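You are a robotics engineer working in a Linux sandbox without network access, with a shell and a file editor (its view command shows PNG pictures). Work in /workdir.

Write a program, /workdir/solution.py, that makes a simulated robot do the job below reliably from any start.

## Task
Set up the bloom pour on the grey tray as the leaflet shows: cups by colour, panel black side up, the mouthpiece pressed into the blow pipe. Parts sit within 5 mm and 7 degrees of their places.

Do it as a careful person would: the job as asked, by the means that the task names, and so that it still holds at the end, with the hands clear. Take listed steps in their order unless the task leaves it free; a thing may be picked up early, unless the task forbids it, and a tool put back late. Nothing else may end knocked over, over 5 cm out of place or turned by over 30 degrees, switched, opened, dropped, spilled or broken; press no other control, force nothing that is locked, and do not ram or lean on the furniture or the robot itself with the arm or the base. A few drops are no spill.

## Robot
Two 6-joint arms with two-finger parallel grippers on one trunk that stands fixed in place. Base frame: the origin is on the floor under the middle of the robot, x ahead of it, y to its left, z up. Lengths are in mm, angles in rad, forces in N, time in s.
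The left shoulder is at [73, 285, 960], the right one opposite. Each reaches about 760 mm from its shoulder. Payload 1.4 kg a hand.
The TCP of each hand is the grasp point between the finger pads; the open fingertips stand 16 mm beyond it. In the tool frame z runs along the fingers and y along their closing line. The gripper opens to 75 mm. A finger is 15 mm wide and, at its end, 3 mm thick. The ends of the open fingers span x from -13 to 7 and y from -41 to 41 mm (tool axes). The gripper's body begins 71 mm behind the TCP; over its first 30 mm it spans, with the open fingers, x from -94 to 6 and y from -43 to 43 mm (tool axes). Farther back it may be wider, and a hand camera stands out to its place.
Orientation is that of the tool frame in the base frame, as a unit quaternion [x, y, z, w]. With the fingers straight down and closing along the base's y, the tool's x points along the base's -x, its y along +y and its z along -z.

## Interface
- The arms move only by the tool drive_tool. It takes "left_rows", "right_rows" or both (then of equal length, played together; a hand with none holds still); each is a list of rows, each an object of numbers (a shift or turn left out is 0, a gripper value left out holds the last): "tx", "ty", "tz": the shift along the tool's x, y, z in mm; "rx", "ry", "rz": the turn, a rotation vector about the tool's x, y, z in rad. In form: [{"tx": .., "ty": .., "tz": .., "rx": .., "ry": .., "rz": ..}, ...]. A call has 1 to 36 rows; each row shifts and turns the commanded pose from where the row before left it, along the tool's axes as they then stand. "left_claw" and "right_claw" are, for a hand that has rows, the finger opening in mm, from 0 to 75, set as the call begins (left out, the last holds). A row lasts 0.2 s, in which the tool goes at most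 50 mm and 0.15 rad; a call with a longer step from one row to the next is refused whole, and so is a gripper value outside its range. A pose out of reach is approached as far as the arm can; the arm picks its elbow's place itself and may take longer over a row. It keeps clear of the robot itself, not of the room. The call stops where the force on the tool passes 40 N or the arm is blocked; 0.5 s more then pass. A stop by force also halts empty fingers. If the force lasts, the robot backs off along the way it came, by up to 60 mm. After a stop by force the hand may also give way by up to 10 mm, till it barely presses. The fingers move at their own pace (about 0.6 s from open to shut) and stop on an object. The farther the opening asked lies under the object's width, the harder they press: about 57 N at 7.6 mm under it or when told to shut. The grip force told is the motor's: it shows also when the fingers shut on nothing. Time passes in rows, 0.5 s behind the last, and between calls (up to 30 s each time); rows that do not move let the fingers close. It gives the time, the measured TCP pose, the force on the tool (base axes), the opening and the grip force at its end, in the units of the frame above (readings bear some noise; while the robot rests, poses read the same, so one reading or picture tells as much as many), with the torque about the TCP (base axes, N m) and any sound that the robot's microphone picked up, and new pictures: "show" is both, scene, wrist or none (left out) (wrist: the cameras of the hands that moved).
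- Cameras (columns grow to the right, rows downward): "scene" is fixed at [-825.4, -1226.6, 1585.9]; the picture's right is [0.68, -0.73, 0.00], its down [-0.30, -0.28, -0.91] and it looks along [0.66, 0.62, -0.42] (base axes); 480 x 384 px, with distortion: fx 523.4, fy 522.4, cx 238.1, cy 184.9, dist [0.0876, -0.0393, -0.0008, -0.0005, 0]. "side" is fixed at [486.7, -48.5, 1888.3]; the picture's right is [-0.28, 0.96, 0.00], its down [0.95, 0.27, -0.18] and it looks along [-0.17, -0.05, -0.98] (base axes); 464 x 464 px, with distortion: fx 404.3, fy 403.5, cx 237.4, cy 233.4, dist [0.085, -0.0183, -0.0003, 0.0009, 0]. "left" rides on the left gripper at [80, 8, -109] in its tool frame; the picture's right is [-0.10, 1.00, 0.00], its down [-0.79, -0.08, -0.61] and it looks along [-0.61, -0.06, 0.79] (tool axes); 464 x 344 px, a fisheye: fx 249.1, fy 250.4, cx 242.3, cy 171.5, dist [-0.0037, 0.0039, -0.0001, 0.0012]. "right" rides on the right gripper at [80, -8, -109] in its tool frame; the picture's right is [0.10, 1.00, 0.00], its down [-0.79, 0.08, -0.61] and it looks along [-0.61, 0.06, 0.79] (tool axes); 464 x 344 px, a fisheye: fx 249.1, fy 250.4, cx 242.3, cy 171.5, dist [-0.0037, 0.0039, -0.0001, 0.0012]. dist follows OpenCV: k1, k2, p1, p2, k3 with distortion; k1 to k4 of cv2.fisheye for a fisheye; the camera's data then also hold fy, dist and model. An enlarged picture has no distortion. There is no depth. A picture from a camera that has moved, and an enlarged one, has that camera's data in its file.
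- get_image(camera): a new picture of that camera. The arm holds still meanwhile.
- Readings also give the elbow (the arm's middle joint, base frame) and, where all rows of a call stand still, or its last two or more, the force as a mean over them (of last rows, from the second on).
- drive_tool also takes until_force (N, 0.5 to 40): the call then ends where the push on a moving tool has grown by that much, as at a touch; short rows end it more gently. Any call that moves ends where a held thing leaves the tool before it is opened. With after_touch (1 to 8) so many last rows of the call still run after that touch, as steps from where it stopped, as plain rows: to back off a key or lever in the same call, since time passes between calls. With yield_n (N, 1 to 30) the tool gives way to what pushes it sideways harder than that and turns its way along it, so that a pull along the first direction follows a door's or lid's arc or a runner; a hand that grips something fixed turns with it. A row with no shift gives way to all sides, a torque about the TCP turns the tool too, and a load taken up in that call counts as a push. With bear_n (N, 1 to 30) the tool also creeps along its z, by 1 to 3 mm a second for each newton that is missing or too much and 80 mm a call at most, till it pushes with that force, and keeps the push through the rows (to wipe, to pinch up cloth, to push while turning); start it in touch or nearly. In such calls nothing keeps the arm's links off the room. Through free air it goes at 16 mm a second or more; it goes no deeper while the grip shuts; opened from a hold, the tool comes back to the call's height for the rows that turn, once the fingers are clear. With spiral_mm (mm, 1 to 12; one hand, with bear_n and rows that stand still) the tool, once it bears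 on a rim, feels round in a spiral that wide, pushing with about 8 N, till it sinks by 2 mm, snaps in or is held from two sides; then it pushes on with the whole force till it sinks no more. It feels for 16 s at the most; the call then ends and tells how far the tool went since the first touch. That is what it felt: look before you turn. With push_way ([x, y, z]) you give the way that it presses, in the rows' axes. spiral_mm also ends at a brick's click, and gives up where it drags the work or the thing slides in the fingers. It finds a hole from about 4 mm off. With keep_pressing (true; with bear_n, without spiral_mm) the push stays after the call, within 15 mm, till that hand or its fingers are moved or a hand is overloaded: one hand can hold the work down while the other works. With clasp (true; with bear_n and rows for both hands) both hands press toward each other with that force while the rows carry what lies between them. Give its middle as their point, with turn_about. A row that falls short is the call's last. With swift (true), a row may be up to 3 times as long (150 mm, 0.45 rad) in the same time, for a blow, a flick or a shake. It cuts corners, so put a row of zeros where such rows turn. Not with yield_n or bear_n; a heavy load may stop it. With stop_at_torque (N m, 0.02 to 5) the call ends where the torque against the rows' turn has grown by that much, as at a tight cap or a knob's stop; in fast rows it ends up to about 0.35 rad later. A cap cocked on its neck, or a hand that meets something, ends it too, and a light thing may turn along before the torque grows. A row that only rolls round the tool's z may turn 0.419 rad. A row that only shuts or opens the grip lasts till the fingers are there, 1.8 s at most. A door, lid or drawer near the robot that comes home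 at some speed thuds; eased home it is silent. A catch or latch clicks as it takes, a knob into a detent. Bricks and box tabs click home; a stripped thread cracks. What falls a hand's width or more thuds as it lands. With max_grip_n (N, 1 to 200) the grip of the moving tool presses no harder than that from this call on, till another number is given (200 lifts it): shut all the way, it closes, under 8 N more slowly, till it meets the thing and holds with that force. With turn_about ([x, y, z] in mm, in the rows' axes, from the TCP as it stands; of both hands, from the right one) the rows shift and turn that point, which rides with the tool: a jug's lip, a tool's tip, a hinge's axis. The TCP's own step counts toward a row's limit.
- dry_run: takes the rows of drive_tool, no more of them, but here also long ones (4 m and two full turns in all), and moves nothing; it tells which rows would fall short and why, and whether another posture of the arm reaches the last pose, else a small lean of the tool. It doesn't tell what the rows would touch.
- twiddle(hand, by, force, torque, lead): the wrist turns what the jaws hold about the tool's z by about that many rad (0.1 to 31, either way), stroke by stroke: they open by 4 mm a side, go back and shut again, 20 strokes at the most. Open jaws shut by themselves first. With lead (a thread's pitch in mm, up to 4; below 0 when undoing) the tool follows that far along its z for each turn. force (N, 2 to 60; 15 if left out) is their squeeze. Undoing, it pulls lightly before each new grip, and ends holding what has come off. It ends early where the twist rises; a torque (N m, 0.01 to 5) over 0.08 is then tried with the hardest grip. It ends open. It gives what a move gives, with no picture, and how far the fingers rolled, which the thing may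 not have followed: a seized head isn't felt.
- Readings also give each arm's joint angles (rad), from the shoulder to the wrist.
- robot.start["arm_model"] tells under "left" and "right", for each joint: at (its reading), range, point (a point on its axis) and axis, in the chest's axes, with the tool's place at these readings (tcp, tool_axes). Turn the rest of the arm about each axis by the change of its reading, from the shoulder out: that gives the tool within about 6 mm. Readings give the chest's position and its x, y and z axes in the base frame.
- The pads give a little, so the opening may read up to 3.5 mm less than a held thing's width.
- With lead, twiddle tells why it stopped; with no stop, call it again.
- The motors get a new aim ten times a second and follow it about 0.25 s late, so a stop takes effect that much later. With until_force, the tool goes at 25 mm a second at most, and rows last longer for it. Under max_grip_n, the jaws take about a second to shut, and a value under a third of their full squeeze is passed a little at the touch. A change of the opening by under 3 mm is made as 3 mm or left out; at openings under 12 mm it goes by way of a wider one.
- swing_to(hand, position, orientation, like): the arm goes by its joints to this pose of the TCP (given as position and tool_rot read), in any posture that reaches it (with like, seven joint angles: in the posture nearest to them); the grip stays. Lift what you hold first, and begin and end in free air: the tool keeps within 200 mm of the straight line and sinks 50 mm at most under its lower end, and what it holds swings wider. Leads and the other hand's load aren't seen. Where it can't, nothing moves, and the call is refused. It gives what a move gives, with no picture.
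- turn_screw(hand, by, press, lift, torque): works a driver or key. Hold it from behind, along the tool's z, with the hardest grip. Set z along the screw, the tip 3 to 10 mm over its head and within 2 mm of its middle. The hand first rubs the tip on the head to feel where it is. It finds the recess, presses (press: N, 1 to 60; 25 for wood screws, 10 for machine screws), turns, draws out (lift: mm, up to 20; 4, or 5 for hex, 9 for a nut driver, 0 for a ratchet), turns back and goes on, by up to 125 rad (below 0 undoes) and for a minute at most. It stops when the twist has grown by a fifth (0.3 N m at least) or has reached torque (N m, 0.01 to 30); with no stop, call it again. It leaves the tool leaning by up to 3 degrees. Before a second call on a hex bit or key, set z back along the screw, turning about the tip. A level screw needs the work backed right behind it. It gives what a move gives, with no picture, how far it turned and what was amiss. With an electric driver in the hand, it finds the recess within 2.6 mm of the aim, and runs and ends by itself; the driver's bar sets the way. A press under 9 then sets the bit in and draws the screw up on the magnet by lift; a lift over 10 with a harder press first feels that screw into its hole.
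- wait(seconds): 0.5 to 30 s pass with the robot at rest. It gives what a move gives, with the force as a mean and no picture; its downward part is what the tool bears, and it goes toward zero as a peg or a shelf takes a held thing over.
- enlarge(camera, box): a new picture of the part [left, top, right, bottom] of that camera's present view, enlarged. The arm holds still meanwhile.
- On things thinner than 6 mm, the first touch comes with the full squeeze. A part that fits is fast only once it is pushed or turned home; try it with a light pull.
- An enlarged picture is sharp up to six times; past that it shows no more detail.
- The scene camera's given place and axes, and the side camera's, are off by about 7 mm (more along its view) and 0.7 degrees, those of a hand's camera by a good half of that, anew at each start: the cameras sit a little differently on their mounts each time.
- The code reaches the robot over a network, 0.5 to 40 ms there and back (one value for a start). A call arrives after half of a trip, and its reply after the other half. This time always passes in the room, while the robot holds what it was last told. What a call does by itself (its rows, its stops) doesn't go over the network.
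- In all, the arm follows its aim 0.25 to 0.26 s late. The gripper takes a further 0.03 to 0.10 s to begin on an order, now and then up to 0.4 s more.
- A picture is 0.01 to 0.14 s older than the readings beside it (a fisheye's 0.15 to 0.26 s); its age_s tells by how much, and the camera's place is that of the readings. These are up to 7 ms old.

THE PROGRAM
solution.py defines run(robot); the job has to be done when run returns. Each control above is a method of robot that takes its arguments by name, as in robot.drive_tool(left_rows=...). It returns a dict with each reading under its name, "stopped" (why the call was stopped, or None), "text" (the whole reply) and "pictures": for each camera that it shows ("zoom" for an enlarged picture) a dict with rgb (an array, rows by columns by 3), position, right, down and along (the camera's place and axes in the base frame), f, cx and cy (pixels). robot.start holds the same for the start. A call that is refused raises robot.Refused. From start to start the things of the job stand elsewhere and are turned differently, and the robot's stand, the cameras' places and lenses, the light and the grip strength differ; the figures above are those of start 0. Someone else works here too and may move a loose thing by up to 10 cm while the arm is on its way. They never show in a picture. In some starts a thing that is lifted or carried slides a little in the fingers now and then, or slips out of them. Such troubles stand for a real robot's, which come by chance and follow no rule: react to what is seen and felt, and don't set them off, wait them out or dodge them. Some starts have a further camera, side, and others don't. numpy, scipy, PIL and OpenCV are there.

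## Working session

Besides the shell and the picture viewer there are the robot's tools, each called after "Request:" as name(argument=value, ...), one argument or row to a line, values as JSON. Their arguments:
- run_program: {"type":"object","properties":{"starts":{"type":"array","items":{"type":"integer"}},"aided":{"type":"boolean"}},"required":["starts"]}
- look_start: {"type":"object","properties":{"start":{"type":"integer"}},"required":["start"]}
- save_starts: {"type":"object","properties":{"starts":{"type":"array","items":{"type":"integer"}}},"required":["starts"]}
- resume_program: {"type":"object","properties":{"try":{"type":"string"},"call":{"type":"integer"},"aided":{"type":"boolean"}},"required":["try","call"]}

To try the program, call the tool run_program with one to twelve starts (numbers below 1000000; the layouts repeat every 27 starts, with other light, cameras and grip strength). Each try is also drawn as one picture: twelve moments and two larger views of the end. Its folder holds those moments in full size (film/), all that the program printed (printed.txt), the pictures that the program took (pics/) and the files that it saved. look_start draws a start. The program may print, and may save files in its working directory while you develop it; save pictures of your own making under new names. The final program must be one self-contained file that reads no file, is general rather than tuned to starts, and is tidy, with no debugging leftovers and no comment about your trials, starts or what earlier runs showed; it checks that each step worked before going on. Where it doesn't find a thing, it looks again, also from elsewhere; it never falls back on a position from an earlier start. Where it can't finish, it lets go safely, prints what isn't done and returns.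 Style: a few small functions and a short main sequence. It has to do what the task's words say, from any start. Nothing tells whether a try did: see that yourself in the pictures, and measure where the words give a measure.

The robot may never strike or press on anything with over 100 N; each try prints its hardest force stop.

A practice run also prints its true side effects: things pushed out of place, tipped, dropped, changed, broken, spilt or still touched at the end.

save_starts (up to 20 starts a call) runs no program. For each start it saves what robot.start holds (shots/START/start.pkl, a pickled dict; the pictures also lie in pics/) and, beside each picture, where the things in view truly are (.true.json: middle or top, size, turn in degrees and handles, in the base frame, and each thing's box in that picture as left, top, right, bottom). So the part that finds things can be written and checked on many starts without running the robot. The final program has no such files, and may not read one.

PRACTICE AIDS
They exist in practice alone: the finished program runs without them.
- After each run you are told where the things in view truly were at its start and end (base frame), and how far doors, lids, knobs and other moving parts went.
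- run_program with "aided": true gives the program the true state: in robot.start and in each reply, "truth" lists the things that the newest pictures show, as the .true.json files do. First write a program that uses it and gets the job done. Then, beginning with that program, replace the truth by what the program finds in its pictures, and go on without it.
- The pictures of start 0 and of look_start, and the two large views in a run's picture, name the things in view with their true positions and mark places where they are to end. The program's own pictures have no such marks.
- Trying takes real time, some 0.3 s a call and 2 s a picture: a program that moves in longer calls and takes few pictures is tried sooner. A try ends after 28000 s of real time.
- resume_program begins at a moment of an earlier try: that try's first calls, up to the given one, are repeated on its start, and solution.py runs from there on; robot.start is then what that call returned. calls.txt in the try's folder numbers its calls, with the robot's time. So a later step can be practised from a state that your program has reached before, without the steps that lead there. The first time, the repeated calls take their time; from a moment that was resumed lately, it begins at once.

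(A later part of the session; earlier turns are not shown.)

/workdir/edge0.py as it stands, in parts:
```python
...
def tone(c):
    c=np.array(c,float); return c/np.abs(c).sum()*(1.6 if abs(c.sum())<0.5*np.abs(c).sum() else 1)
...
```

View /workdir/v/a.png

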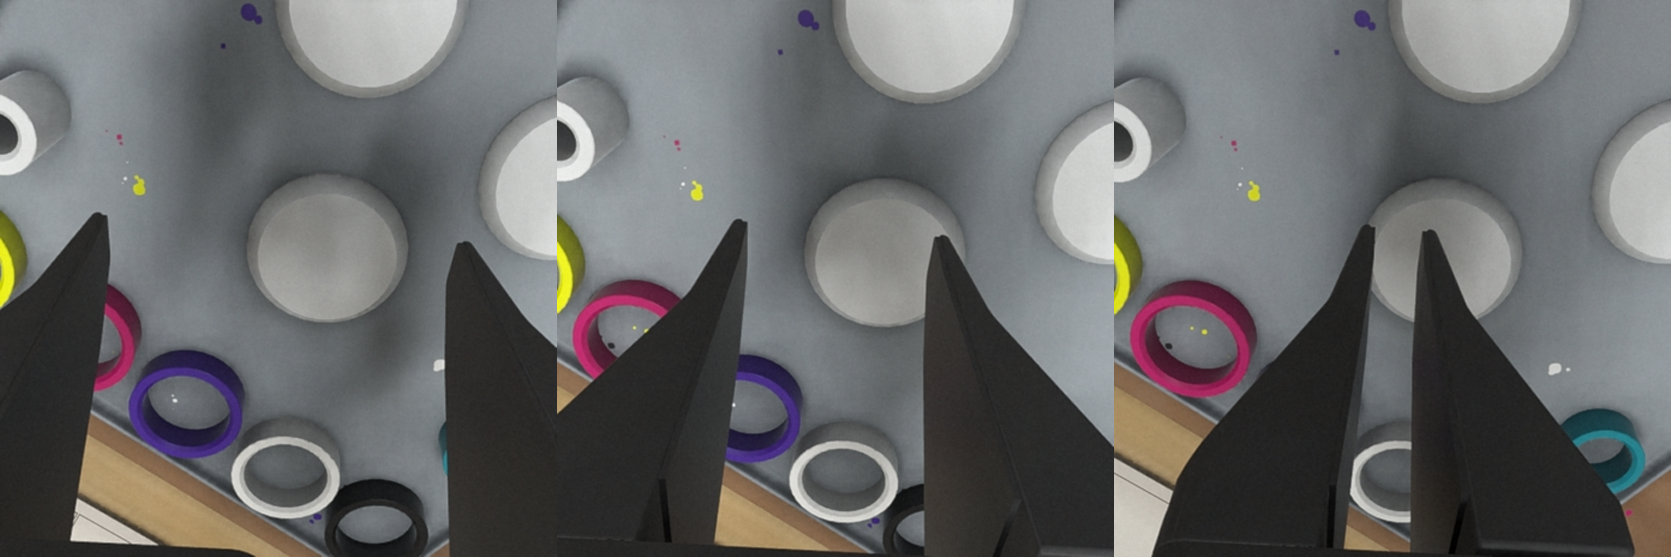

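```bash
mkdir -p /workdir/src; cd /workdir/src; cat > a_geometry.py <<'E'
"""Sets up the bloom pour on the grey tray, in the order of the leaflet.

All places are in the tray's frame: origin on the board under the tray's middle, x towards
the row of rings, z up; lengths in mm. The hands' cameras find the tray and the parts by
fitting their outlines to the pictures, and every picture also corrects the arm's model.
"""
import itertools

import cv2
import numpy as np
from scipy.optimize import linear_sum_assignment
from scipy.spatial import ConvexHull
from scipy.spatial.transform import Rotation


class Trouble(Exception):
    """A step did not work out."""


# ---------------------------------------------------------------- poses and the arm's joints

X, Y, Z = np.eye(3)
JOINT_LOW = np.array([-2.5, -1.536, 0.035, -1.536, -1.535, -2.059])
JOINT_HIGH = np.array([2.5, 2.059, 3.054, 1.536, 1.535, 2.059])
SHOULDER, UPPER_ARM, FOREARM, WRIST, HAND = 20.0, 264.0, (-60.0, 0.0, 245.0), 74.0, (44.0, 0.0, 166.3)


def shift(offset):
    offset = np.asarray(offset, float)
    pose = np.broadcast_to(np.eye(4), offset.shape[:-1] + (4, 4)).copy()
    pose[..., :3, 3] = offset
    return pose


def turn(axis, angle):
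    """A turn about the x, y or z axis (0, 1, 2)."""
    pose = shift(np.zeros(np.shape(angle) + (3,)))
    i, j = (axis + 1) % 3, (axis + 2) % 3
    pose[..., i, i] = pose[..., j, j] = np.cos(angle)
    pose[..., j, i], pose[..., i, j] = np.sin(angle), -np.sin(angle)
    return pose


def moved_by(step):
    """The pose of a shift followed by a rotation vector."""
    step = np.asarray(step, float)
    pose = shift(step[..., :3])
    turns = Rotation.from_rotvec(step[..., 3:].reshape(-1, 3)).as_matrix()
    pose[..., :3, :3] = turns.reshape(step.shape[:-1] + (3, 3))
    return pose


def step_between(a, b):
    """The shift and rotation vector that lead from pose a to pose b, in a's axes."""
    pose = inverse(a) @ b
    turns = Rotation.from_matrix(pose[..., :3, :3].reshape(-1, 3, 3)).as_rotvec()
    return np.concatenate([pose[..., :3, 3], turns.reshape(pose.shape[:-2] + (3,))], -1)


def inverse(pose):
    return np.linalg.inv(pose)


def carry(pose, points):
    return np.asarray(points, float) @ np.swapaxes(pose[..., :3, :3], -1, -2) + pose[..., None, :3, 3]


def raised(pose, height):
    return shift(height * Z) @ pose


def unit(v):
    return v / (np.linalg.norm(v, axis=-1, keepdims=True) + 1e-12)


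def heading(pose):
    return np.arctan2(pose[1, 0], pose[0, 0])


def lean(pose):
    return np.arccos(np.clip(pose[2, 2], -1, 1))


def upright(pose):
    return shift(pose[:3, 3]) @ turn(2, heading(pose))


def pointing(yaw, pitch):
    """Fingers down, then pitched away from the hand's camera, then yawed."""
    return turn(2, yaw) @ turn(1, np.pi - np.asarray(pitch))


def link_frames(q):
    """Upper arm, forearm, wrist link and tool in the arm's own frame."""
    upper = turn(2, q[..., 0]) @ shift(SHOULDER * X) @ turn(1, q[..., 1])
    fore = upper @ shift(UPPER_ARM * Z) @ turn(1, q[..., 2])
    wrist = fore @ shift(FOREARM) @ turn(1, q[..., 3])
    tool = wrist @ shift(WRIST * Z) @ turn(0, q[..., 4]) @ turn(2, q[..., 5]) @ shift(HAND)
    return upper, fore, wrist, tool


def forward(q):
    return link_frames(q)[-1]


def backward(tool):
    """The joint angles for a tool pose in the arm's own frame; out of reach, the arm is straight."""
    centre = (tool @ shift(-np.array(HAND)))[..., :3, 3]
    swing = np.arctan2(centre[..., 1], centre[..., 0])
    flat = turn(2, -swing) @ tool
    pitch = np.arctan2(flat[..., 0, 2], flat[..., 2, 2]) % (2 * np.pi)
    side = -np.arcsin(np.clip(flat[..., 1, 2], -1, 1))
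    out = np.hypot(centre[..., 0], centre[..., 1]) - SHOULDER - WRIST * np.sin(pitch)
    up = centre[..., 2] - WRIST * np.cos(pitch)
    fore = np.linalg.norm(FOREARM)
    bend = np.arccos(np.clip((out ** 2 + up ** 2 - UPPER_ARM ** 2 - fore ** 2) / (2 * UPPER_ARM * fore), -1, 1))
    shoulder = np.arctan2(out, up) - np.arctan2(fore * np.sin(bend), UPPER_ARM + fore * np.cos(bend))
    elbow = bend + np.arctan2(-FOREARM[0], FOREARM[2])
    rest = turn(0, -side) @ turn(1, -pitch) @ flat
    roll = np.arctan2(rest[..., 1, 0], rest[..., 0, 0])
    return np.stack([swing, shoulder, elbow, pitch - shoulder - elbow, side, roll], -1)


def joint_room(q):
    """How far (rad) the joints are from their limits and from a straight elbow."""
    return np.minimum(np.minimum(q - JOINT_LOW, JOINT_HIGH - q).min(-1), (q[..., 2] - 0.42) / 2)


E
cat > c_vision.py <<'E'
# ---------------------------------------------------------------- fitting outlines to pictures

class View:
    """A picture, its lens, and the camera's pose."""

    def __init__(self, picture, pose):
        self.rgb = picture["rgb"]
        self.image = cv2.GaussianBlur(self.rgb.astype(np.float32), (0, 0), 0.7)
        self.focal = np.array([picture["f"], picture.get("fy", picture["f"])])
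        self.middle = np.array([picture["cx"], picture["cy"]])
        self.fisheye = picture["dist"] if picture.get("model") == "fisheye" else None
        self.size = np.array(self.rgb.shape[1::-1])
        self.pose = pose

    def pixels(self, points):
        local = (points - self.pose[:3, 3]) @ self.pose[:3, :3]
        if self.fisheye is None:
            scale = 1 / np.maximum(local[..., 2], 1e-3)
        else:
            radius = np.hypot(local[..., 0], local[..., 1]) + 1e-9
            angle = np.arctan2(radius, local[..., 2])
            scale = angle * np.polyval([*self.fisheye[::-1], 1], angle ** 2) / radius
        return local[..., :2] * scale[..., None] * self.focal + self.middle

    def holds(self, pixels, border=3):
        return ((pixels > border) & (pixels < self.size - 1 - border)).all(-1)

    def colours(self, pixels):
        grid = np.clip(pixels, -9, 2000).astype(np.float32).reshape(-1, pixels.shape[-2], 2)
        parts = [cv2.remap(self.image, grid[k:k + 30000], None, cv2.INTER_LINEAR, borderMode=cv2.BORDER_REPLICATE)
                 for k in range(0, len(grid), 30000)]
        return np.concatenate(parts).reshape(pixels.shape[:-1] + (3,))

    def trace(self, edges):
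        """Pixels of edge points and the directions across the edges, pointing out of the thing."""
        points = edges[..., POINT]
        pixels = self.pixels(points)
        along = unit(self.pixels(points + 0.1 * edges[..., ALONG]) - pixels)
        across = along[..., ::-1] * (1, -1)
        outward = self.pixels(points + 0.1 * edges[..., OUTWARD]) - pixels
        return pixels, across * np.where((across * outward).sum(-1, keepdims=True) < 0, -1, 1)

    def find_edges(self, edges, spread):
        """For each edge point: the offset (px) of the likeliest edge in the picture, and whether there is one."""
        pixels, across = self.trace(edges)
        reach = int(2.5 * spread) + 2
        offsets = np.arange(-reach, reach + 0.1, 0.5)
        line = pixels[:, None] + offsets[:, None] * across[:, None]
        beside = across[:, None, ::-1] * (1, -1)
        profile = sum(self.colours(line + k * beside) for k in (-1, 0, 1)) / 3
        step = contrast(profile[:, :-2] - profile[:, 2:], edges[:, None, TONE])
        low, mid, high = step[:, :-2], step[:, 1:-1], step[:, 2:]
        merit = np.where((mid >= low) & (mid > high) & (mid > FAINTEST_EDGE), mid, 0) ** 0.5
        merit = merit * np.exp(-0.5 * (offsets[2:-2] / spread) ** 2)
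        best = (np.arange(len(edges)), merit.argmax(1))
        fine = 0.25 * (low - high)[best] / np.minimum((low - 2 * mid + high)[best], -1e-6)
        found = merit[best] > 0
        return np.where(found, offsets[2:-2][best[1]] + fine, 0), found, across


FAINTEST_EDGE = 2.0


def contrast(difference, tone):
    """A colour step in the expected sense, or its plain size where no sense is expected."""
    return np.where(tone.any(-1), (difference * tone).sum(-1), np.linalg.norm(difference, axis=-1) / 1.7)


def hidden(points, eye, solids, margin):
    """Which points have one of the convex solids between them and the eye."""
    blocked = np.zeros(len(points), bool)
    for planes in solids:
        start = points @ planes[:, :3].T + planes[:, 3] - margin
        slope = (planes[:, :3] @ eye + planes[:, 3] - margin) - start
        cut = -start / np.where(np.abs(slope) < 1e-9, 1e-9, slope)
        enter = np.where(slope < 0, cut, 0).max(1)
        blocked |= np.maximum(enter, 0) < np.where(slope >= 0, cut, 1).min(1)
    return blocked


def visible_edges(view, shape, pose, others):
    """The shape's edges that this view should show, in the shape's own frame."""
    eye = (inverse(pose) @ view.pose)[:3, 3]
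    edges = shape.outline(eye)
    edges = edges[view.holds(view.pixels(carry(pose, edges[:, POINT])))]
    edges = edges[~hidden(edges[:, POINT], eye, shape.solids, -0.4)]
    return edges[~hidden(carry(pose, edges[:, POINT]), view.pose[:3, 3], others, 1.5)]


def placed(edges, pose):
    turned = [edges[:, part] @ pose[:3, :3].T for part in (ALONG, OUTWARD)]
    return np.hstack([carry(pose, edges[:, POINT]), *turned, edges[:, TONE]])


class Fit:
    """Moves a shape from a guessed pose until its outline lies on the edges in the views.

    `doubt` is the covariance of the guess in the shape's frame; `others` are solids that may hide it.
    The result holds the pose, the share of the outline that was seen, and what the edges tell.
    """

    def __init__(self, views, shape, guess, doubt, others=(), spreads=(3.0, 2.0, 1.2, 0.8, 0.5, 0.4)):
        self.pose, self.step = guess, np.zeros(6)
        prior = np.linalg.inv(doubt)
        for count, spread in enumerate(spreads):
            if count % 2 == 0:
                outlines = [visible_edges(view, shape, self.pose, others) for view in views]
            rows = [self.measure(view, edges, guess, spread) for view, edges in zip(views, outlines) if len(edges)]
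            if not rows:
                self.seen, self.share, self.weight, self.pull = 0, 0.0, np.zeros((6, 6)), np.zeros(6)
                return
            slopes, offsets, found, widths = (np.concatenate(part) for part in zip(*rows))
            offsets = offsets + slopes @ self.step
            for _ in range(4):
                trust = found / (1 + ((offsets - slopes @ self.step) / widths) ** 2) ** 2
                weighted = slopes.T * trust / (1 + 3 * widths ** 2)
                self.weight, self.pull = weighted @ slopes, weighted @ offsets
                self.step = np.linalg.solve(self.weight + prior, self.pull)
            self.pose = guess @ moved_by(self.step)
        self.seen = int((trust > 0.25).sum())
        self.share = self.seen / len(trust)

    def measure(self, view, edges, guess, spread):
        points = carry(self.pose, edges[:, POINT])
        width = max(1.0, spread * view.focal[0] / np.median(np.linalg.norm(points - view.pose[:3, 3], axis=1)))
        offsets, found, across = view.find_edges(placed(edges, self.pose), width)
        nudged = guess @ moved_by(self.step + 1e-4 * np.eye(6))
        slopes = ((view.pixels(carry(nudged, edges[:, POINT])) - view.pixels(points)) * across).sum(-1).T / 1e-4
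        return slopes, offsets, found, np.full(len(edges), 0.7 * width)


def doubt(shifts, turns):
    """A covariance from standard deviations in mm and degrees."""
    return np.diag(np.r_[np.broadcast_to(shifts, 3), np.radians(np.broadcast_to(turns, 3))] ** 2)


def match_scores(view, edges, offsets, blur):
    """How well placed edges match the picture when shifted by each offset; `blur` in px."""
    soft = View.__new__(View)
    soft.__dict__.update(view.__dict__, image=cv2.GaussianBlur(view.image, (0, 0), 0.6 * blur))
    shifted = np.repeat(edges[None], len(offsets), 0)
    shifted[..., POINT] += offsets[:, None]
    pixels, across = view.trace(shifted)
    step = contrast(soft.colours(pixels - blur * across) - soft.colours(pixels + blur * across), edges[:, TONE])
    return (np.tanh(step / 25) * view.holds(pixels)).mean(1)


def grid_offsets(half_x, half_y, step):
    x, y = np.meshgrid(np.arange(-half_x, half_x + 0.1, step), np.arange(-half_y, half_y + 0.1, step))
    return np.stack([x.ravel(), y.ravel(), 0 * x.ravel()], 1)


E
cat > b_shapes.py <<'E'
# ---------------------------------------------------------------- shapes of the tray, the parts and the hand

POINT, ALONG, OUTWARD, TONE = (slice(k, k + 3) for k in (0, 3, 6, 9))
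LIGHT, DARK, ANY = np.full(3, 1 / 3), np.full(3, -1 / 3), np.zeros(3)
PAINTS = {"yellow": (0.4, 0.4, -0.8), "pink": (0.65, -0.95, 0.0), "purple": (0.0, -0.95, 0.65),
          "white": LIGHT, "black": DARK}
TEAL = (-1.0, 0.2, 0.2)


def edge_rows(points, along, outward, tone):
    return np.hstack([np.broadcast_to(part, np.shape(points)) for part in (points, along, outward, tone)])


def spokes(count):
    angles = np.arange(count) * 2 * np.pi / count
    return np.stack([np.cos(angles), np.sin(angles), 0 * angles], 1)


class Shape:
    """Convex solids, and the edges that a camera sees of them, each with its expected colour step."""

    def __init__(self):
        self.solids, self.parts = [], []

    def outline(self, eye):
        return np.vstack([part(eye) for part in self.parts])

    def solid(self, corners):
        self.solids.append(np.unique(ConvexHull(corners).equations.round(4), axis=0))
        return self

    def box(self, low, high):
        return self.solid(list(itertools.product(*zip(low, high))))

    def cone(self, low, high, at=(0, 0)):
        """A solid between two circles, each given as (radius, height)."""
        return self.solid(np.vstack([r * spokes(24) + (*at, z) for r, z in (low, high)]))

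    def line(self, start, end, outward, tone, step=3.0, only_facing=False):
        start, end = np.array(start, float), np.array(end, float)
        points = np.linspace(start, end, int(np.linalg.norm(end - start) / step) + 2)
        edges = edge_rows(points, unit(end - start), outward, tone)
        self.parts.append(lambda eye: edges if not only_facing or (eye - start) @ outward > 0 else edges[:0])
        return self

    def circle(self, radius, z, tone, at=(0, 0), hole=False, keep=None):
        """`keep(eye, points, spokes)` picks the arcs that show from the eye."""
        out = spokes(int(np.clip(2.2 * radius, 24, 64)))
        points = radius * out + (*at, z)
        edges = edge_rows(points, np.cross(Z, out), -out if hole else out, tone)
        self.parts.append(lambda eye: edges if keep is None else edges[keep(eye, points, out)])
        return self

    def flanks(self, low, high, tone, at=(0, 0)):
        """The two lines along which the wall between two circles turns away from the eye."""
        (r0, z0), (r1, z1) = low, high
        taper, share = (r1 - r0) / (z1 - z0), np.linspace(0.04, 0.96, int((z1 - z0) / 2.5) + 2)[:, None]

        def part(eye):
            towards = eye[:2] - at
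            cosine = (r0 + taper * (eye[2] - z0)) / (np.linalg.norm(towards) + 1e-6)
            rows = [np.zeros((0, 12))]
            for sign in (-1, 1) if abs(cosine) < 0.97 else ():
                out = turn(2, np.arctan2(towards[1], towards[0]) + sign * np.arccos(cosine))[:3, 0]
                start, end = r0 * out + (*at, z0), r1 * out + (*at, z1)
                rows.append(edge_rows(start + share * (end - start), unit(end - start), out, tone))
            return np.vstack(rows)

        self.parts.append(part)
        return self

    def ring(self, at, outer, bore, top, tone):
        """A holder on the tray, with a chamfered mouth."""
        def within(radius, z):
            def keep(eye, points, _):
                crossing = points + (eye - points) * ((z - points[:, 2:]) / (eye[2] - points[:, 2:]))
                return np.linalg.norm(crossing[:, :2] - at, axis=1) < radius
            return keep
        self.circle(outer, top, tone, at, keep=far_side).circle(outer, FLOOR, tone, at, keep=near_side)
        self.circle(bore + 0.9, top, tone, at, True, within(bore, FLOOR))
        return self.circle(bore, FLOOR, tone, at, True, within(bore, top))


def near_side(eye, points, out):
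    return ((eye - points) * out).sum(1) > 0


def far_side(eye, points, out):
    return ~near_side(eye, points, out)


FLOOR = 3.0
RINGS = {paint: (112.0, 64.0 * k) for k, paint in enumerate(PAINTS, -2)}
BOTTLE_RING, SOCKET = (34.0, 130.0), (34.0, -134.0)
DISCS = [(4.0, 0.0), (-85.2, -54.8), (-85.2, 54.8)]


def tray_shape():
    shape = Shape()
    for paint, at in RINGS.items():
        shape.ring(at, 28.2, 21.9, 18.1, PAINTS[paint])
    shape.ring(BOTTLE_RING, 21.1, 15.0, 19.3, TEAL)
    shape.circle(15.1, 43.1, LIGHT, SOCKET).cone((15, FLOOR), (15, 43), SOCKET)
    for at in DISCS:
        shape.circle(30.5, 13.2, LIGHT, at)
    return shape


E
cd ..; cat > build.py <<'E'
import glob,sys
src=''.join(open(f).read() for f in sorted(glob.glob('src/[a-z]_*.py')))
open('lib.py','w').write(src)
open('solution.py','w').write((src+''.join(open(f).read() for f in sys.argv[1:])).rstrip()+'\n')
E
cat > an6.py <<'E'
import pickle
from lib import *
np.set_printoptions(precision=2, suppress=True, linewidth=200)
out=pickle.load(open('poses.pkl','rb'))
def T(p,R): t=shift(p); t[:3,:3]=R; return t
LAG=np.array([.62,.09,.09,.17,.2,.26])
def model(q,lead,e,base,mount):
    q=q-lead*(LAG+e[...,33:39])
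    up,fo,wr,tool=link_frames(q)
    off=e[...,:6]+e[...,17:23]*(q-[0,.7,1.2,1.2,0,0])
    off[...,3]+=e[...,23]*np.cross(wr[...,:3,1],tool[...,:3,2])[...,2]
    off[...,4]+=e[...,24]*np.cross(wr[...,:3,0],tool[...,:3,2])[...,2]
    up,fo,wr,tool=link_frames(q+off)
    tool[...,:3,3]+=up[...,:3,2]*e[...,15:16]+fo[...,:3,2]*e[...,16:17]+wr[...,:3,2]*e[...,39:40]+up[...,:3,1]*e[...,40:41]
    tool=base@shift(e[...,6:9])@turn(0,e[...,25])@turn(1,e[...,26])@tool
    return tool@moved_by(e[...,9:15])@mount@moved_by(e[...,27:33])
def run(sig):
    E=[]
    for (s,h),V in out.items():
        V=[v for v in V if v['n']>200 and v['rms']<0.3]
        base=shift([60,300 if h=='left' else -300,960]); e=np.zeros(41); C=np.diag(sig**2)
        for k,v in enumerate(V):
            rd=base@forward(v['q']); rd[:3,3]=v['tp']; mount=inverse(rd)@T(v['p0'],v['R0']); q=backward(inverse(base)@rd)
            e[27:33]=0;C[27:33]=0;C[:,27:33]=0;C[27:33,27:33]=np.diag(sig[27:33]**2)
            z=T(v['p'],v['R'])@inverse(mount)
            for it in range(2):
                e1=e if it==0 else en
                m=model(q,v['qc']-q,np.vstack([e1,e1+1e-5*np.eye(41)]),base,mount)@inverse(mount)
                J=step_between(m[0],m[1:]).T/1e-5; r=step_between(m[0],z)
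                if it==0 and k>=8: E.append(r)
                en=e+C@J.T@np.linalg.solve(J@C@J.T+doubt(.3,.06),r+J@(e1-e))
            C=C-C@J.T@np.linalg.solve(J@C@J.T+doubt(.3,.06),J@C); e=en
        if VERB: print(s,h,(e*np.where(sig<.5,1000,1)).round(0))
    return np.std(E,0)*[1,1,1,57,57,57]
S=np.r_[.01,.03,.03,.045,.035,.035,20,20,20,6,6,6,.006,.006,.006,3,3,[.012]*6,.01,.01,.005,.005,.4,.4,.4,.0015,.0015,.0015,[.05]*6,2,2]
VERB=1;print(run(S));VERB=0
for nm,ix in dict(len=[15,16],scale=range(17,23),sag=[23,24],tilt=[25,26],lag=range(33,39),wl=[39,40],camrot=[12,13,14]).items():
    s=S.copy(); s[list(ix)]=1e-9; print(nm,run(s))
E
python3 build.py; python3 an6.py
```

```text
0 right [  3.   7.  -2.  56.  33. -40.  10.   4.  -4.   2.   1.  -6.  -3.   0.  -2.   2.   1.   3.   7.   4.   3.  -1.   2. -18.  -3.  -2. -14. 117. 444. -73.   0.  -1.  -1.   5.  -3. -26.  12.  -9. -13.
  -0.  -1.]
0 left [   7.   29.  -21.   -7.   22.   31.   -9.    7.    1.   -3.   -1.    9.   -5.    4.    1.    6.    2.   -2.    4.   11.   13.   -6.   -2.   -8.   -2.    3.   -8.  -60. -441.  286.    1.    0.   -1.
  -72.  -19.   -8.  -27.   18.  -42.   -1.   -2.]
1 right [  -4.   12.   -6.  -38.    0.  -21.  -17.   -2.    2.   -3.   -1.    3.    1.   -2.   -0.    2.    2.    5.    9.    4.   -4.   -4.   -1.   -5.   -4.   -5.  -14.  105. -185.  -50.   -1.   -0.    0.
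 -171.  -38.   -3.  -79.  -21.    5.    1.   -0.]
1 left [   3.   18.   -8.   40.   -1.    7.    1.   -1.    1.    4.   -1.    1.    2.   -1.    0.    2.    4.   -1.    6.    4.   -1.   -7.   -2.   -8.   -7.    7.  -10.  133. -134.   92.   -2.   -1.    0.
  -93.  -12.  -43.  -90.   -2.  -29.    0.   -1.]
7 right [   6.    6.   -8.   -2.   19.   22.   -6.   -3.    1.   10.    2.  -10.    1.    2.   -1.    3.    2.    2.    6.    3.    1.   -4.   -1.  -13.   -4.   -1.   -4.  344.  148. -292.   -0.    0.    3.
  -71.  -12.  -10.  -73.  -16.  -18.    1.    1.]
7 left [  1.  18. -11.  36.  -6. -29.   0.   2.  -2.   3.  -1.   0.  -3.  -7.  -1.   4.   2.   0.  -0.  -1.  -3.  -4.  -1.  -6.  -2.   5. -14. 211. 380. 112.   1.  -2.  -0. -82.   1. -24. -41.  11.   4.
   0.   1.]
[0.64 0.58 0.61 0.13 0.14 0.11]
len [0.7  0.6  0.63 0.13 0.15 0.11]
scale [0.65 0.58 0.63 0.13 0.14 0.11]
sag [0.65 0.58 0.62 0.13 0.15 0.11]
tilt [0.7  0.64 0.99 0.16 0.14 0.13]
lag [0.67 0.67 0.63 0.13 0.15 0.12]
wl [0.63 0.58 0.62 0.13 0.14 0.11]
camrot [0.66 0.59 0.62 0.16 0.15 0.11]
```

```bash
cd /workdir && ls && ls src runs && wc -l src/*.py && cat build.py && cat src/a_geometry.py
```

```text
an1.py
an2.py
an3.py
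an4.py
an5.py
an6.py
ba.pkl
ba.py
build.py
edge0.py
exp_base.py
kin.py
lib.py
mont.py
pics
poses.pkl
runs
shots
solution.py
src
start0
v
vis0.py
runs:
002_start0
004_start0
005_start0
006_start0
006_start1
006_start7
007_start9
008_start0

src:
a_geometry.py
b_shapes.py
c_vision.py
  128 src/a_geometry.py
  108 src/b_shapes.py
  152 src/c_vision.py
  388 total
import glob,sys
src=''.join(open(f).read() for f in sorted(glob.glob('src/[a-z]_*.py')))
open('lib.py','w').write(src)
open('solution.py','w').write((src+''.join(open(f).read() for f in sys.argv[1:])).rstrip()+'\n')
"""Sets up the bloom pour on the grey tray, in the order of the leaflet.

All places are in the tray's frame: origin on the board under the tray's middle, x towards
the row of rings, z up; lengths in mm. The hands' cameras find the tray and the parts by
fitting their outlines to the pictures, and every picture also corrects the arm's model.
"""
import itertools

import cv2
import numpy as np
from scipy.optimize import linear_sum_assignment
from scipy.spatial import ConvexHull
from scipy.spatial.transform import Rotation


class Trouble(Exception):
    """A step did not work out."""


# ---------------------------------------------------------------- poses and the arm's joints

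X, Y, Z = np.eye(3)
JOINT_LOW = np.array([-2.5, -1.536, 0.035, -1.536, -1.535, -2.059])
JOINT_HIGH = np.array([2.5, 2.059, 3.054, 1.536, 1.535, 2.059])
SHOULDER, UPPER_ARM, FOREARM, WRIST, HAND = 20.0, 264.0, (-60.0, 0.0, 245.0), 74.0, (44.0, 0.0, 166.3)


def shift(offset):
    offset = np.asarray(offset, float)
    pose = np.broadcast_to(np.eye(4), offset.shape[:-1] + (4, 4)).copy()
    pose[..., :3, 3] = offset
    return pose


def turn(axis, angle):
    """A turn about the x, y or z axis (0, 1, 2)."""
    pose = shift(np.zeros(np.shape(angle) + (3,)))
    i, j = (axis + 1) % 3, (axis + 2) % 3
    pose[..., i, i] = pose[..., j, j] = np.cos(angle)
    pose[..., j, i], pose[..., i, j] = np.sin(angle), -np.sin(angle)
    return pose


def moved_by(step):
    """The pose of a shift followed by a rotation vector."""
    step = np.asarray(step, float)
    pose = shift(step[..., :3])
    turns = Rotation.from_rotvec(step[..., 3:].reshape(-1, 3)).as_matrix()
    pose[..., :3, :3] = turns.reshape(step.shape[:-1] + (3, 3))
    return pose


def step_between(a, b):
    """The shift and rotation vector that lead from pose a to pose b, in a's axes."""
    pose = inverse(a) @ b
    turns = Rotation.from_matrix(pose[..., :3, :3].reshape(-1, 3, 3)).as_rotvec()
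    return np.concatenate([pose[..., :3, 3], turns.reshape(pose.shape[:-2] + (3,))], -1)


def inverse(pose):
    return np.linalg.inv(pose)


def carry(pose, points):
    return np.asarray(points, float) @ np.swapaxes(pose[..., :3, :3], -1, -2) + pose[..., None, :3, 3]


def raised(pose, height):
    return shift(height * Z) @ pose


def unit(v):
    return v / (np.linalg.norm(v, axis=-1, keepdims=True) + 1e-12)


def heading(pose):
    return np.arctan2(pose[1, 0], pose[0, 0])


def lean(pose):
    return np.arccos(np.clip(pose[2, 2], -1, 1))


def upright(pose):
    return shift(pose[:3, 3]) @ turn(2, heading(pose))


def pointing(yaw, pitch):
    """Fingers down, then pitched away from the hand's camera, then yawed."""
    return turn(2, yaw) @ turn(1, np.pi - np.asarray(pitch))


def link_frames(q):
    """Upper arm, forearm, wrist link and tool in the arm's own frame."""
    upper = turn(2, q[..., 0]) @ shift(SHOULDER * X) @ turn(1, q[..., 1])
    fore = upper @ shift(UPPER_ARM * Z) @ turn(1, q[..., 2])
    wrist = fore @ shift(FOREARM) @ turn(1, q[..., 3])
    tool = wrist @ shift(WRIST * Z) @ turn(0, q[..., 4]) @ turn(2, q[..., 5]) @ shift(HAND)
    return upper, fore, wrist, tool


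def forward(q):
    return link_frames(q)[-1]


def backward(tool):
    """The joint angles for a tool pose in the arm's own frame; out of reach, the arm is straight."""
    centre = (tool @ shift(-np.array(HAND)))[..., :3, 3]
    swing = np.arctan2(centre[..., 1], centre[..., 0])
    flat = turn(2, -swing) @ tool
    pitch = np.arctan2(flat[..., 0, 2], flat[..., 2, 2]) % (2 * np.pi)
    side = -np.arcsin(np.clip(flat[..., 1, 2], -1, 1))
    out = np.hypot(centre[..., 0], centre[..., 1]) - SHOULDER - WRIST * np.sin(pitch)
    up = centre[..., 2] - WRIST * np.cos(pitch)
    fore = np.linalg.norm(FOREARM)
    bend = np.arccos(np.clip((out ** 2 + up ** 2 - UPPER_ARM ** 2 - fore ** 2) / (2 * UPPER_ARM * fore), -1, 1))
    shoulder = np.arctan2(out, up) - np.arctan2(fore * np.sin(bend), UPPER_ARM + fore * np.cos(bend))
    elbow = bend + np.arctan2(-FOREARM[0], FOREARM[2])
    rest = turn(0, -side) @ turn(1, -pitch) @ flat
    roll = np.arctan2(rest[..., 1, 0], rest[..., 0, 0])
    return np.stack([swing, shoulder, elbow, pitch - shoulder - elbow, side, roll], -1)


def joint_room(q):
    """How far (rad) the joints are from their limits and from a straight elbow."""
    return np.minimum(np.minimum(q - JOINT_LOW, JOINT_HIGH - q).min(-1), (q[..., 2] - 0.42) / 2)
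```

```bash
cd /workdir && cat src/b_shapes.py src/c_vision.py
```

```text
# ---------------------------------------------------------------- shapes of the tray, the parts and the hand

POINT, ALONG, OUTWARD, TONE = (slice(k, k + 3) for k in (0, 3, 6, 9))
LIGHT, DARK, ANY = np.full(3, 1 / 3), np.full(3, -1 / 3), np.zeros(3)
PAINTS = {"yellow": (0.4, 0.4, -0.8), "pink": (0.65, -0.95, 0.0), "purple": (0.0, -0.95, 0.65),
          "white": LIGHT, "black": DARK}
TEAL = (-1.0, 0.2, 0.2)


def edge_rows(points, along, outward, tone):
    return np.hstack([np.broadcast_to(part, np.shape(points)) for part in (points, along, outward, tone)])


def spokes(count):
    angles = np.arange(count) * 2 * np.pi / count
    return np.stack([np.cos(angles), np.sin(angles), 0 * angles], 1)


class Shape:
    """Convex solids, and the edges that a camera sees of them, each with its expected colour step."""

    def __init__(self):
        self.solids, self.parts = [], []

    def outline(self, eye):
        return np.vstack([part(eye) for part in self.parts])

    def solid(self, corners):
        self.solids.append(np.unique(ConvexHull(corners).equations.round(4), axis=0))
        return self

    def box(self, low, high):
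        return self.solid(list(itertools.product(*zip(low, high))))

    def cone(self, low, high, at=(0, 0)):
        """A solid between two circles, each given as (radius, height)."""
        return self.solid(np.vstack([r * spokes(24) + (*at, z) for r, z in (low, high)]))

    def line(self, start, end, outward, tone, step=3.0, only_facing=False):
        start, end = np.array(start, float), np.array(end, float)
        points = np.linspace(start, end, int(np.linalg.norm(end - start) / step) + 2)
        edges = edge_rows(points, unit(end - start), outward, tone)
        self.parts.append(lambda eye: edges if not only_facing or (eye - start) @ outward > 0 else edges[:0])
        return self

    def circle(self, radius, z, tone, at=(0, 0), hole=False, keep=None):
        """`keep(eye, points, spokes)` picks the arcs that show from the eye."""
        out = spokes(int(np.clip(2.2 * radius, 24, 64)))
        points = radius * out + (*at, z)
        edges = edge_rows(points, np.cross(Z, out), -out if hole else out, tone)
        self.parts.append(lambda eye: edges if keep is None else edges[keep(eye, points, out)])
        return self

    def flanks(self, low, high, tone, at=(0, 0)):
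        """The two lines along which the wall between two circles turns away from the eye."""
        (r0, z0), (r1, z1) = low, high
        taper, share = (r1 - r0) / (z1 - z0), np.linspace(0.04, 0.96, int((z1 - z0) / 2.5) + 2)[:, None]

        def part(eye):
            towards = eye[:2] - at
            cosine = (r0 + taper * (eye[2] - z0)) / (np.linalg.norm(towards) + 1e-6)
            rows = [np.zeros((0, 12))]
            for sign in (-1, 1) if abs(cosine) < 0.97 else ():
                out = turn(2, np.arctan2(towards[1], towards[0]) + sign * np.arccos(cosine))[:3, 0]
                start, end = r0 * out + (*at, z0), r1 * out + (*at, z1)
                rows.append(edge_rows(start + share * (end - start), unit(end - start), out, tone))
            return np.vstack(rows)

        self.parts.append(part)
        return self

    def ring(self, at, outer, bore, top, tone):
        """A holder on the tray, with a chamfered mouth."""
        def within(radius, z):
            def keep(eye, points, _):
                crossing = points + (eye - points) * ((z - points[:, 2:]) / (eye[2] - points[:, 2:]))
                return np.linalg.norm(crossing[:, :2] - at, axis=1) < radius
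            return keep
        self.circle(outer, top, tone, at, keep=far_side).circle(outer, FLOOR, tone, at, keep=near_side)
        self.circle(bore + 0.9, top, tone, at, True, within(bore, FLOOR))
        return self.circle(bore, FLOOR, tone, at, True, within(bore, top))


def near_side(eye, points, out):
    return ((eye - points) * out).sum(1) > 0


def far_side(eye, points, out):
    return ~near_side(eye, points, out)


FLOOR = 3.0
RINGS = {paint: (112.0, 64.0 * k) for k, paint in enumerate(PAINTS, -2)}
BOTTLE_RING, SOCKET = (34.0, 130.0), (34.0, -134.0)
DISCS = [(4.0, 0.0), (-85.2, -54.8), (-85.2, 54.8)]


def tray_shape():
    shape = Shape()
    for paint, at in RINGS.items():
        shape.ring(at, 28.2, 21.9, 18.1, PAINTS[paint])
    shape.ring(BOTTLE_RING, 21.1, 15.0, 19.3, TEAL)
    shape.circle(15.1, 43.1, LIGHT, SOCKET).cone((15, FLOOR), (15, 43), SOCKET)
    for at in DISCS:
        shape.circle(30.5, 13.2, LIGHT, at)
    return shape


# ---------------------------------------------------------------- fitting outlines to pictures

class View:
    """A picture, its lens, and the camera's pose."""

    def __init__(self, picture, pose):
        self.rgb = picture["rgb"]
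        self.image = cv2.GaussianBlur(self.rgb.astype(np.float32), (0, 0), 0.7)
        self.focal = np.array([picture["f"], picture.get("fy", picture["f"])])
        self.middle = np.array([picture["cx"], picture["cy"]])
        self.fisheye = picture["dist"] if picture.get("model") == "fisheye" else None
        self.size = np.array(self.rgb.shape[1::-1])
        self.pose = pose

    def pixels(self, points):
        local = (points - self.pose[:3, 3]) @ self.pose[:3, :3]
        if self.fisheye is None:
            scale = 1 / np.maximum(local[..., 2], 1e-3)
        else:
            radius = np.hypot(local[..., 0], local[..., 1]) + 1e-9
            angle = np.arctan2(radius, local[..., 2])
            scale = angle * np.polyval([*self.fisheye[::-1], 1], angle ** 2) / radius
        return local[..., :2] * scale[..., None] * self.focal + self.middle

    def holds(self, pixels, border=3):
        return ((pixels > border) & (pixels < self.size - 1 - border)).all(-1)

    def colours(self, pixels):
        grid = np.clip(pixels, -9, 2000).astype(np.float32).reshape(-1, pixels.shape[-2], 2)
        parts = [cv2.remap(self.image, grid[k:k + 30000], None, cv2.INTER_LINEAR, borderMode=cv2.BORDER_REPLICATE)
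                 for k in range(0, len(grid), 30000)]
        return np.concatenate(parts).reshape(pixels.shape[:-1] + (3,))

    def trace(self, edges):
        """Pixels of edge points and the directions across the edges, pointing out of the thing."""
        points = edges[..., POINT]
        pixels = self.pixels(points)
        along = unit(self.pixels(points + 0.1 * edges[..., ALONG]) - pixels)
        across = along[..., ::-1] * (1, -1)
        outward = self.pixels(points + 0.1 * edges[..., OUTWARD]) - pixels
        return pixels, across * np.where((across * outward).sum(-1, keepdims=True) < 0, -1, 1)

    def find_edges(self, edges, spread):
        """For each edge point: the offset (px) of the likeliest edge in the picture, and whether there is one."""
        pixels, across = self.trace(edges)
        reach = int(2.5 * spread) + 2
        offsets = np.arange(-reach, reach + 0.1, 0.5)
        line = pixels[:, None] + offsets[:, None] * across[:, None]
        beside = across[:, None, ::-1] * (1, -1)
        profile = sum(self.colours(line + k * beside) for k in (-1, 0, 1)) / 3
        step = contrast(profile[:, :-2] - profile[:, 2:], edges[:, None, TONE])
        low, mid, high = step[:, :-2], step[:, 1:-1], step[:, 2:]
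        merit = np.where((mid >= low) & (mid > high) & (mid > FAINTEST_EDGE), mid, 0) ** 0.5
        merit = merit * np.exp(-0.5 * (offsets[2:-2] / spread) ** 2)
        best = (np.arange(len(edges)), merit.argmax(1))
        fine = 0.25 * (low - high)[best] / np.minimum((low - 2 * mid + high)[best], -1e-6)
        found = merit[best] > 0
        return np.where(found, offsets[2:-2][best[1]] + fine, 0), found, across


FAINTEST_EDGE = 2.0


def contrast(difference, tone):
    """A colour step in the expected sense, or its plain size where no sense is expected."""
    return np.where(tone.any(-1), (difference * tone).sum(-1), np.linalg.norm(difference, axis=-1) / 1.7)


def hidden(points, eye, solids, margin):
    """Which points have one of the convex solids between them and the eye."""
    blocked = np.zeros(len(points), bool)
    for planes in solids:
        start = points @ planes[:, :3].T + planes[:, 3] - margin
        slope = (planes[:, :3] @ eye + planes[:, 3] - margin) - start
        cut = -start / np.where(np.abs(slope) < 1e-9, 1e-9, slope)
        enter = np.where(slope < 0, cut, 0).max(1)
        blocked |= np.maximum(enter, 0) < np.where(slope >= 0, cut, 1).min(1)
    return blocked


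def visible_edges(view, shape, pose, others):
    """The shape's edges that this view should show, in the shape's own frame."""
    eye = (inverse(pose) @ view.pose)[:3, 3]
    edges = shape.outline(eye)
    edges = edges[view.holds(view.pixels(carry(pose, edges[:, POINT])))]
    edges = edges[~hidden(edges[:, POINT], eye, shape.solids, -0.4)]
    return edges[~hidden(carry(pose, edges[:, POINT]), view.pose[:3, 3], others, 1.5)]


def placed(edges, pose):
    turned = [edges[:, part] @ pose[:3, :3].T for part in (ALONG, OUTWARD)]
    return np.hstack([carry(pose, edges[:, POINT]), *turned, edges[:, TONE]])


class Fit:
    """Moves a shape from a guessed pose until its outline lies on the edges in the views.

    `doubt` is the covariance of the guess in the shape's frame; `others` are solids that may hide it.
    The result holds the pose, the share of the outline that was seen, and what the edges tell.
    """

    def __init__(self, views, shape, guess, doubt, others=(), spreads=(3.0, 2.0, 1.2, 0.8, 0.5, 0.4)):
        self.pose, self.step = guess, np.zeros(6)
        prior = np.linalg.inv(doubt)
        for count, spread in enumerate(spreads):
            if count % 2 == 0:
                outlines = [visible_edges(view, shape, self.pose, others) for view in views]
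            rows = [self.measure(view, edges, guess, spread) for view, edges in zip(views, outlines) if len(edges)]
            if not rows:
                self.seen, self.share, self.weight, self.pull = 0, 0.0, np.zeros((6, 6)), np.zeros(6)
                return
            slopes, offsets, found, widths = (np.concatenate(part) for part in zip(*rows))
            offsets = offsets + slopes @ self.step
            for _ in range(4):
                trust = found / (1 + ((offsets - slopes @ self.step) / widths) ** 2) ** 2
                weighted = slopes.T * trust / (1 + 3 * widths ** 2)
                self.weight, self.pull = weighted @ slopes, weighted @ offsets
                self.step = np.linalg.solve(self.weight + prior, self.pull)
            self.pose = guess @ moved_by(self.step)
        self.seen = int((trust > 0.25).sum())
        self.share = self.seen / len(trust)

    def measure(self, view, edges, guess, spread):
        points = carry(self.pose, edges[:, POINT])
        width = max(1.0, spread * view.focal[0] / np.median(np.linalg.norm(points - view.pose[:3, 3], axis=1)))
        offsets, found, across = view.find_edges(placed(edges, self.pose), width)
        nudged = guess @ moved_by(self.step + 1e-4 * np.eye(6))
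        slopes = ((view.pixels(carry(nudged, edges[:, POINT])) - view.pixels(points)) * across).sum(-1).T / 1e-4
        return slopes, offsets, found, np.full(len(edges), 0.7 * width)


def doubt(shifts, turns):
    """A covariance from standard deviations in mm and degrees."""
    return np.diag(np.r_[np.broadcast_to(shifts, 3), np.radians(np.broadcast_to(turns, 3))] ** 2)


def match_scores(view, edges, offsets, blur):
    """How well placed edges match the picture when shifted by each offset; `blur` in px."""
    soft = View.__new__(View)
    soft.__dict__.update(view.__dict__, image=cv2.GaussianBlur(view.image, (0, 0), 0.6 * blur))
    shifted = np.repeat(edges[None], len(offsets), 0)
    shifted[..., POINT] += offsets[:, None]
    pixels, across = view.trace(shifted)
    step = contrast(soft.colours(pixels - blur * across) - soft.colours(pixels + blur * across), edges[:, TONE])
    return (np.tanh(step / 25) * view.holds(pixels)).mean(1)


def grid_offsets(half_x, half_y, step):
    x, y = np.meshgrid(np.arange(-half_x, half_x + 0.1, step), np.arange(-half_y, half_y + 0.1, step))
    return np.stack([x.ravel(), y.ravel(), 0 * x.ravel()], 1)
```

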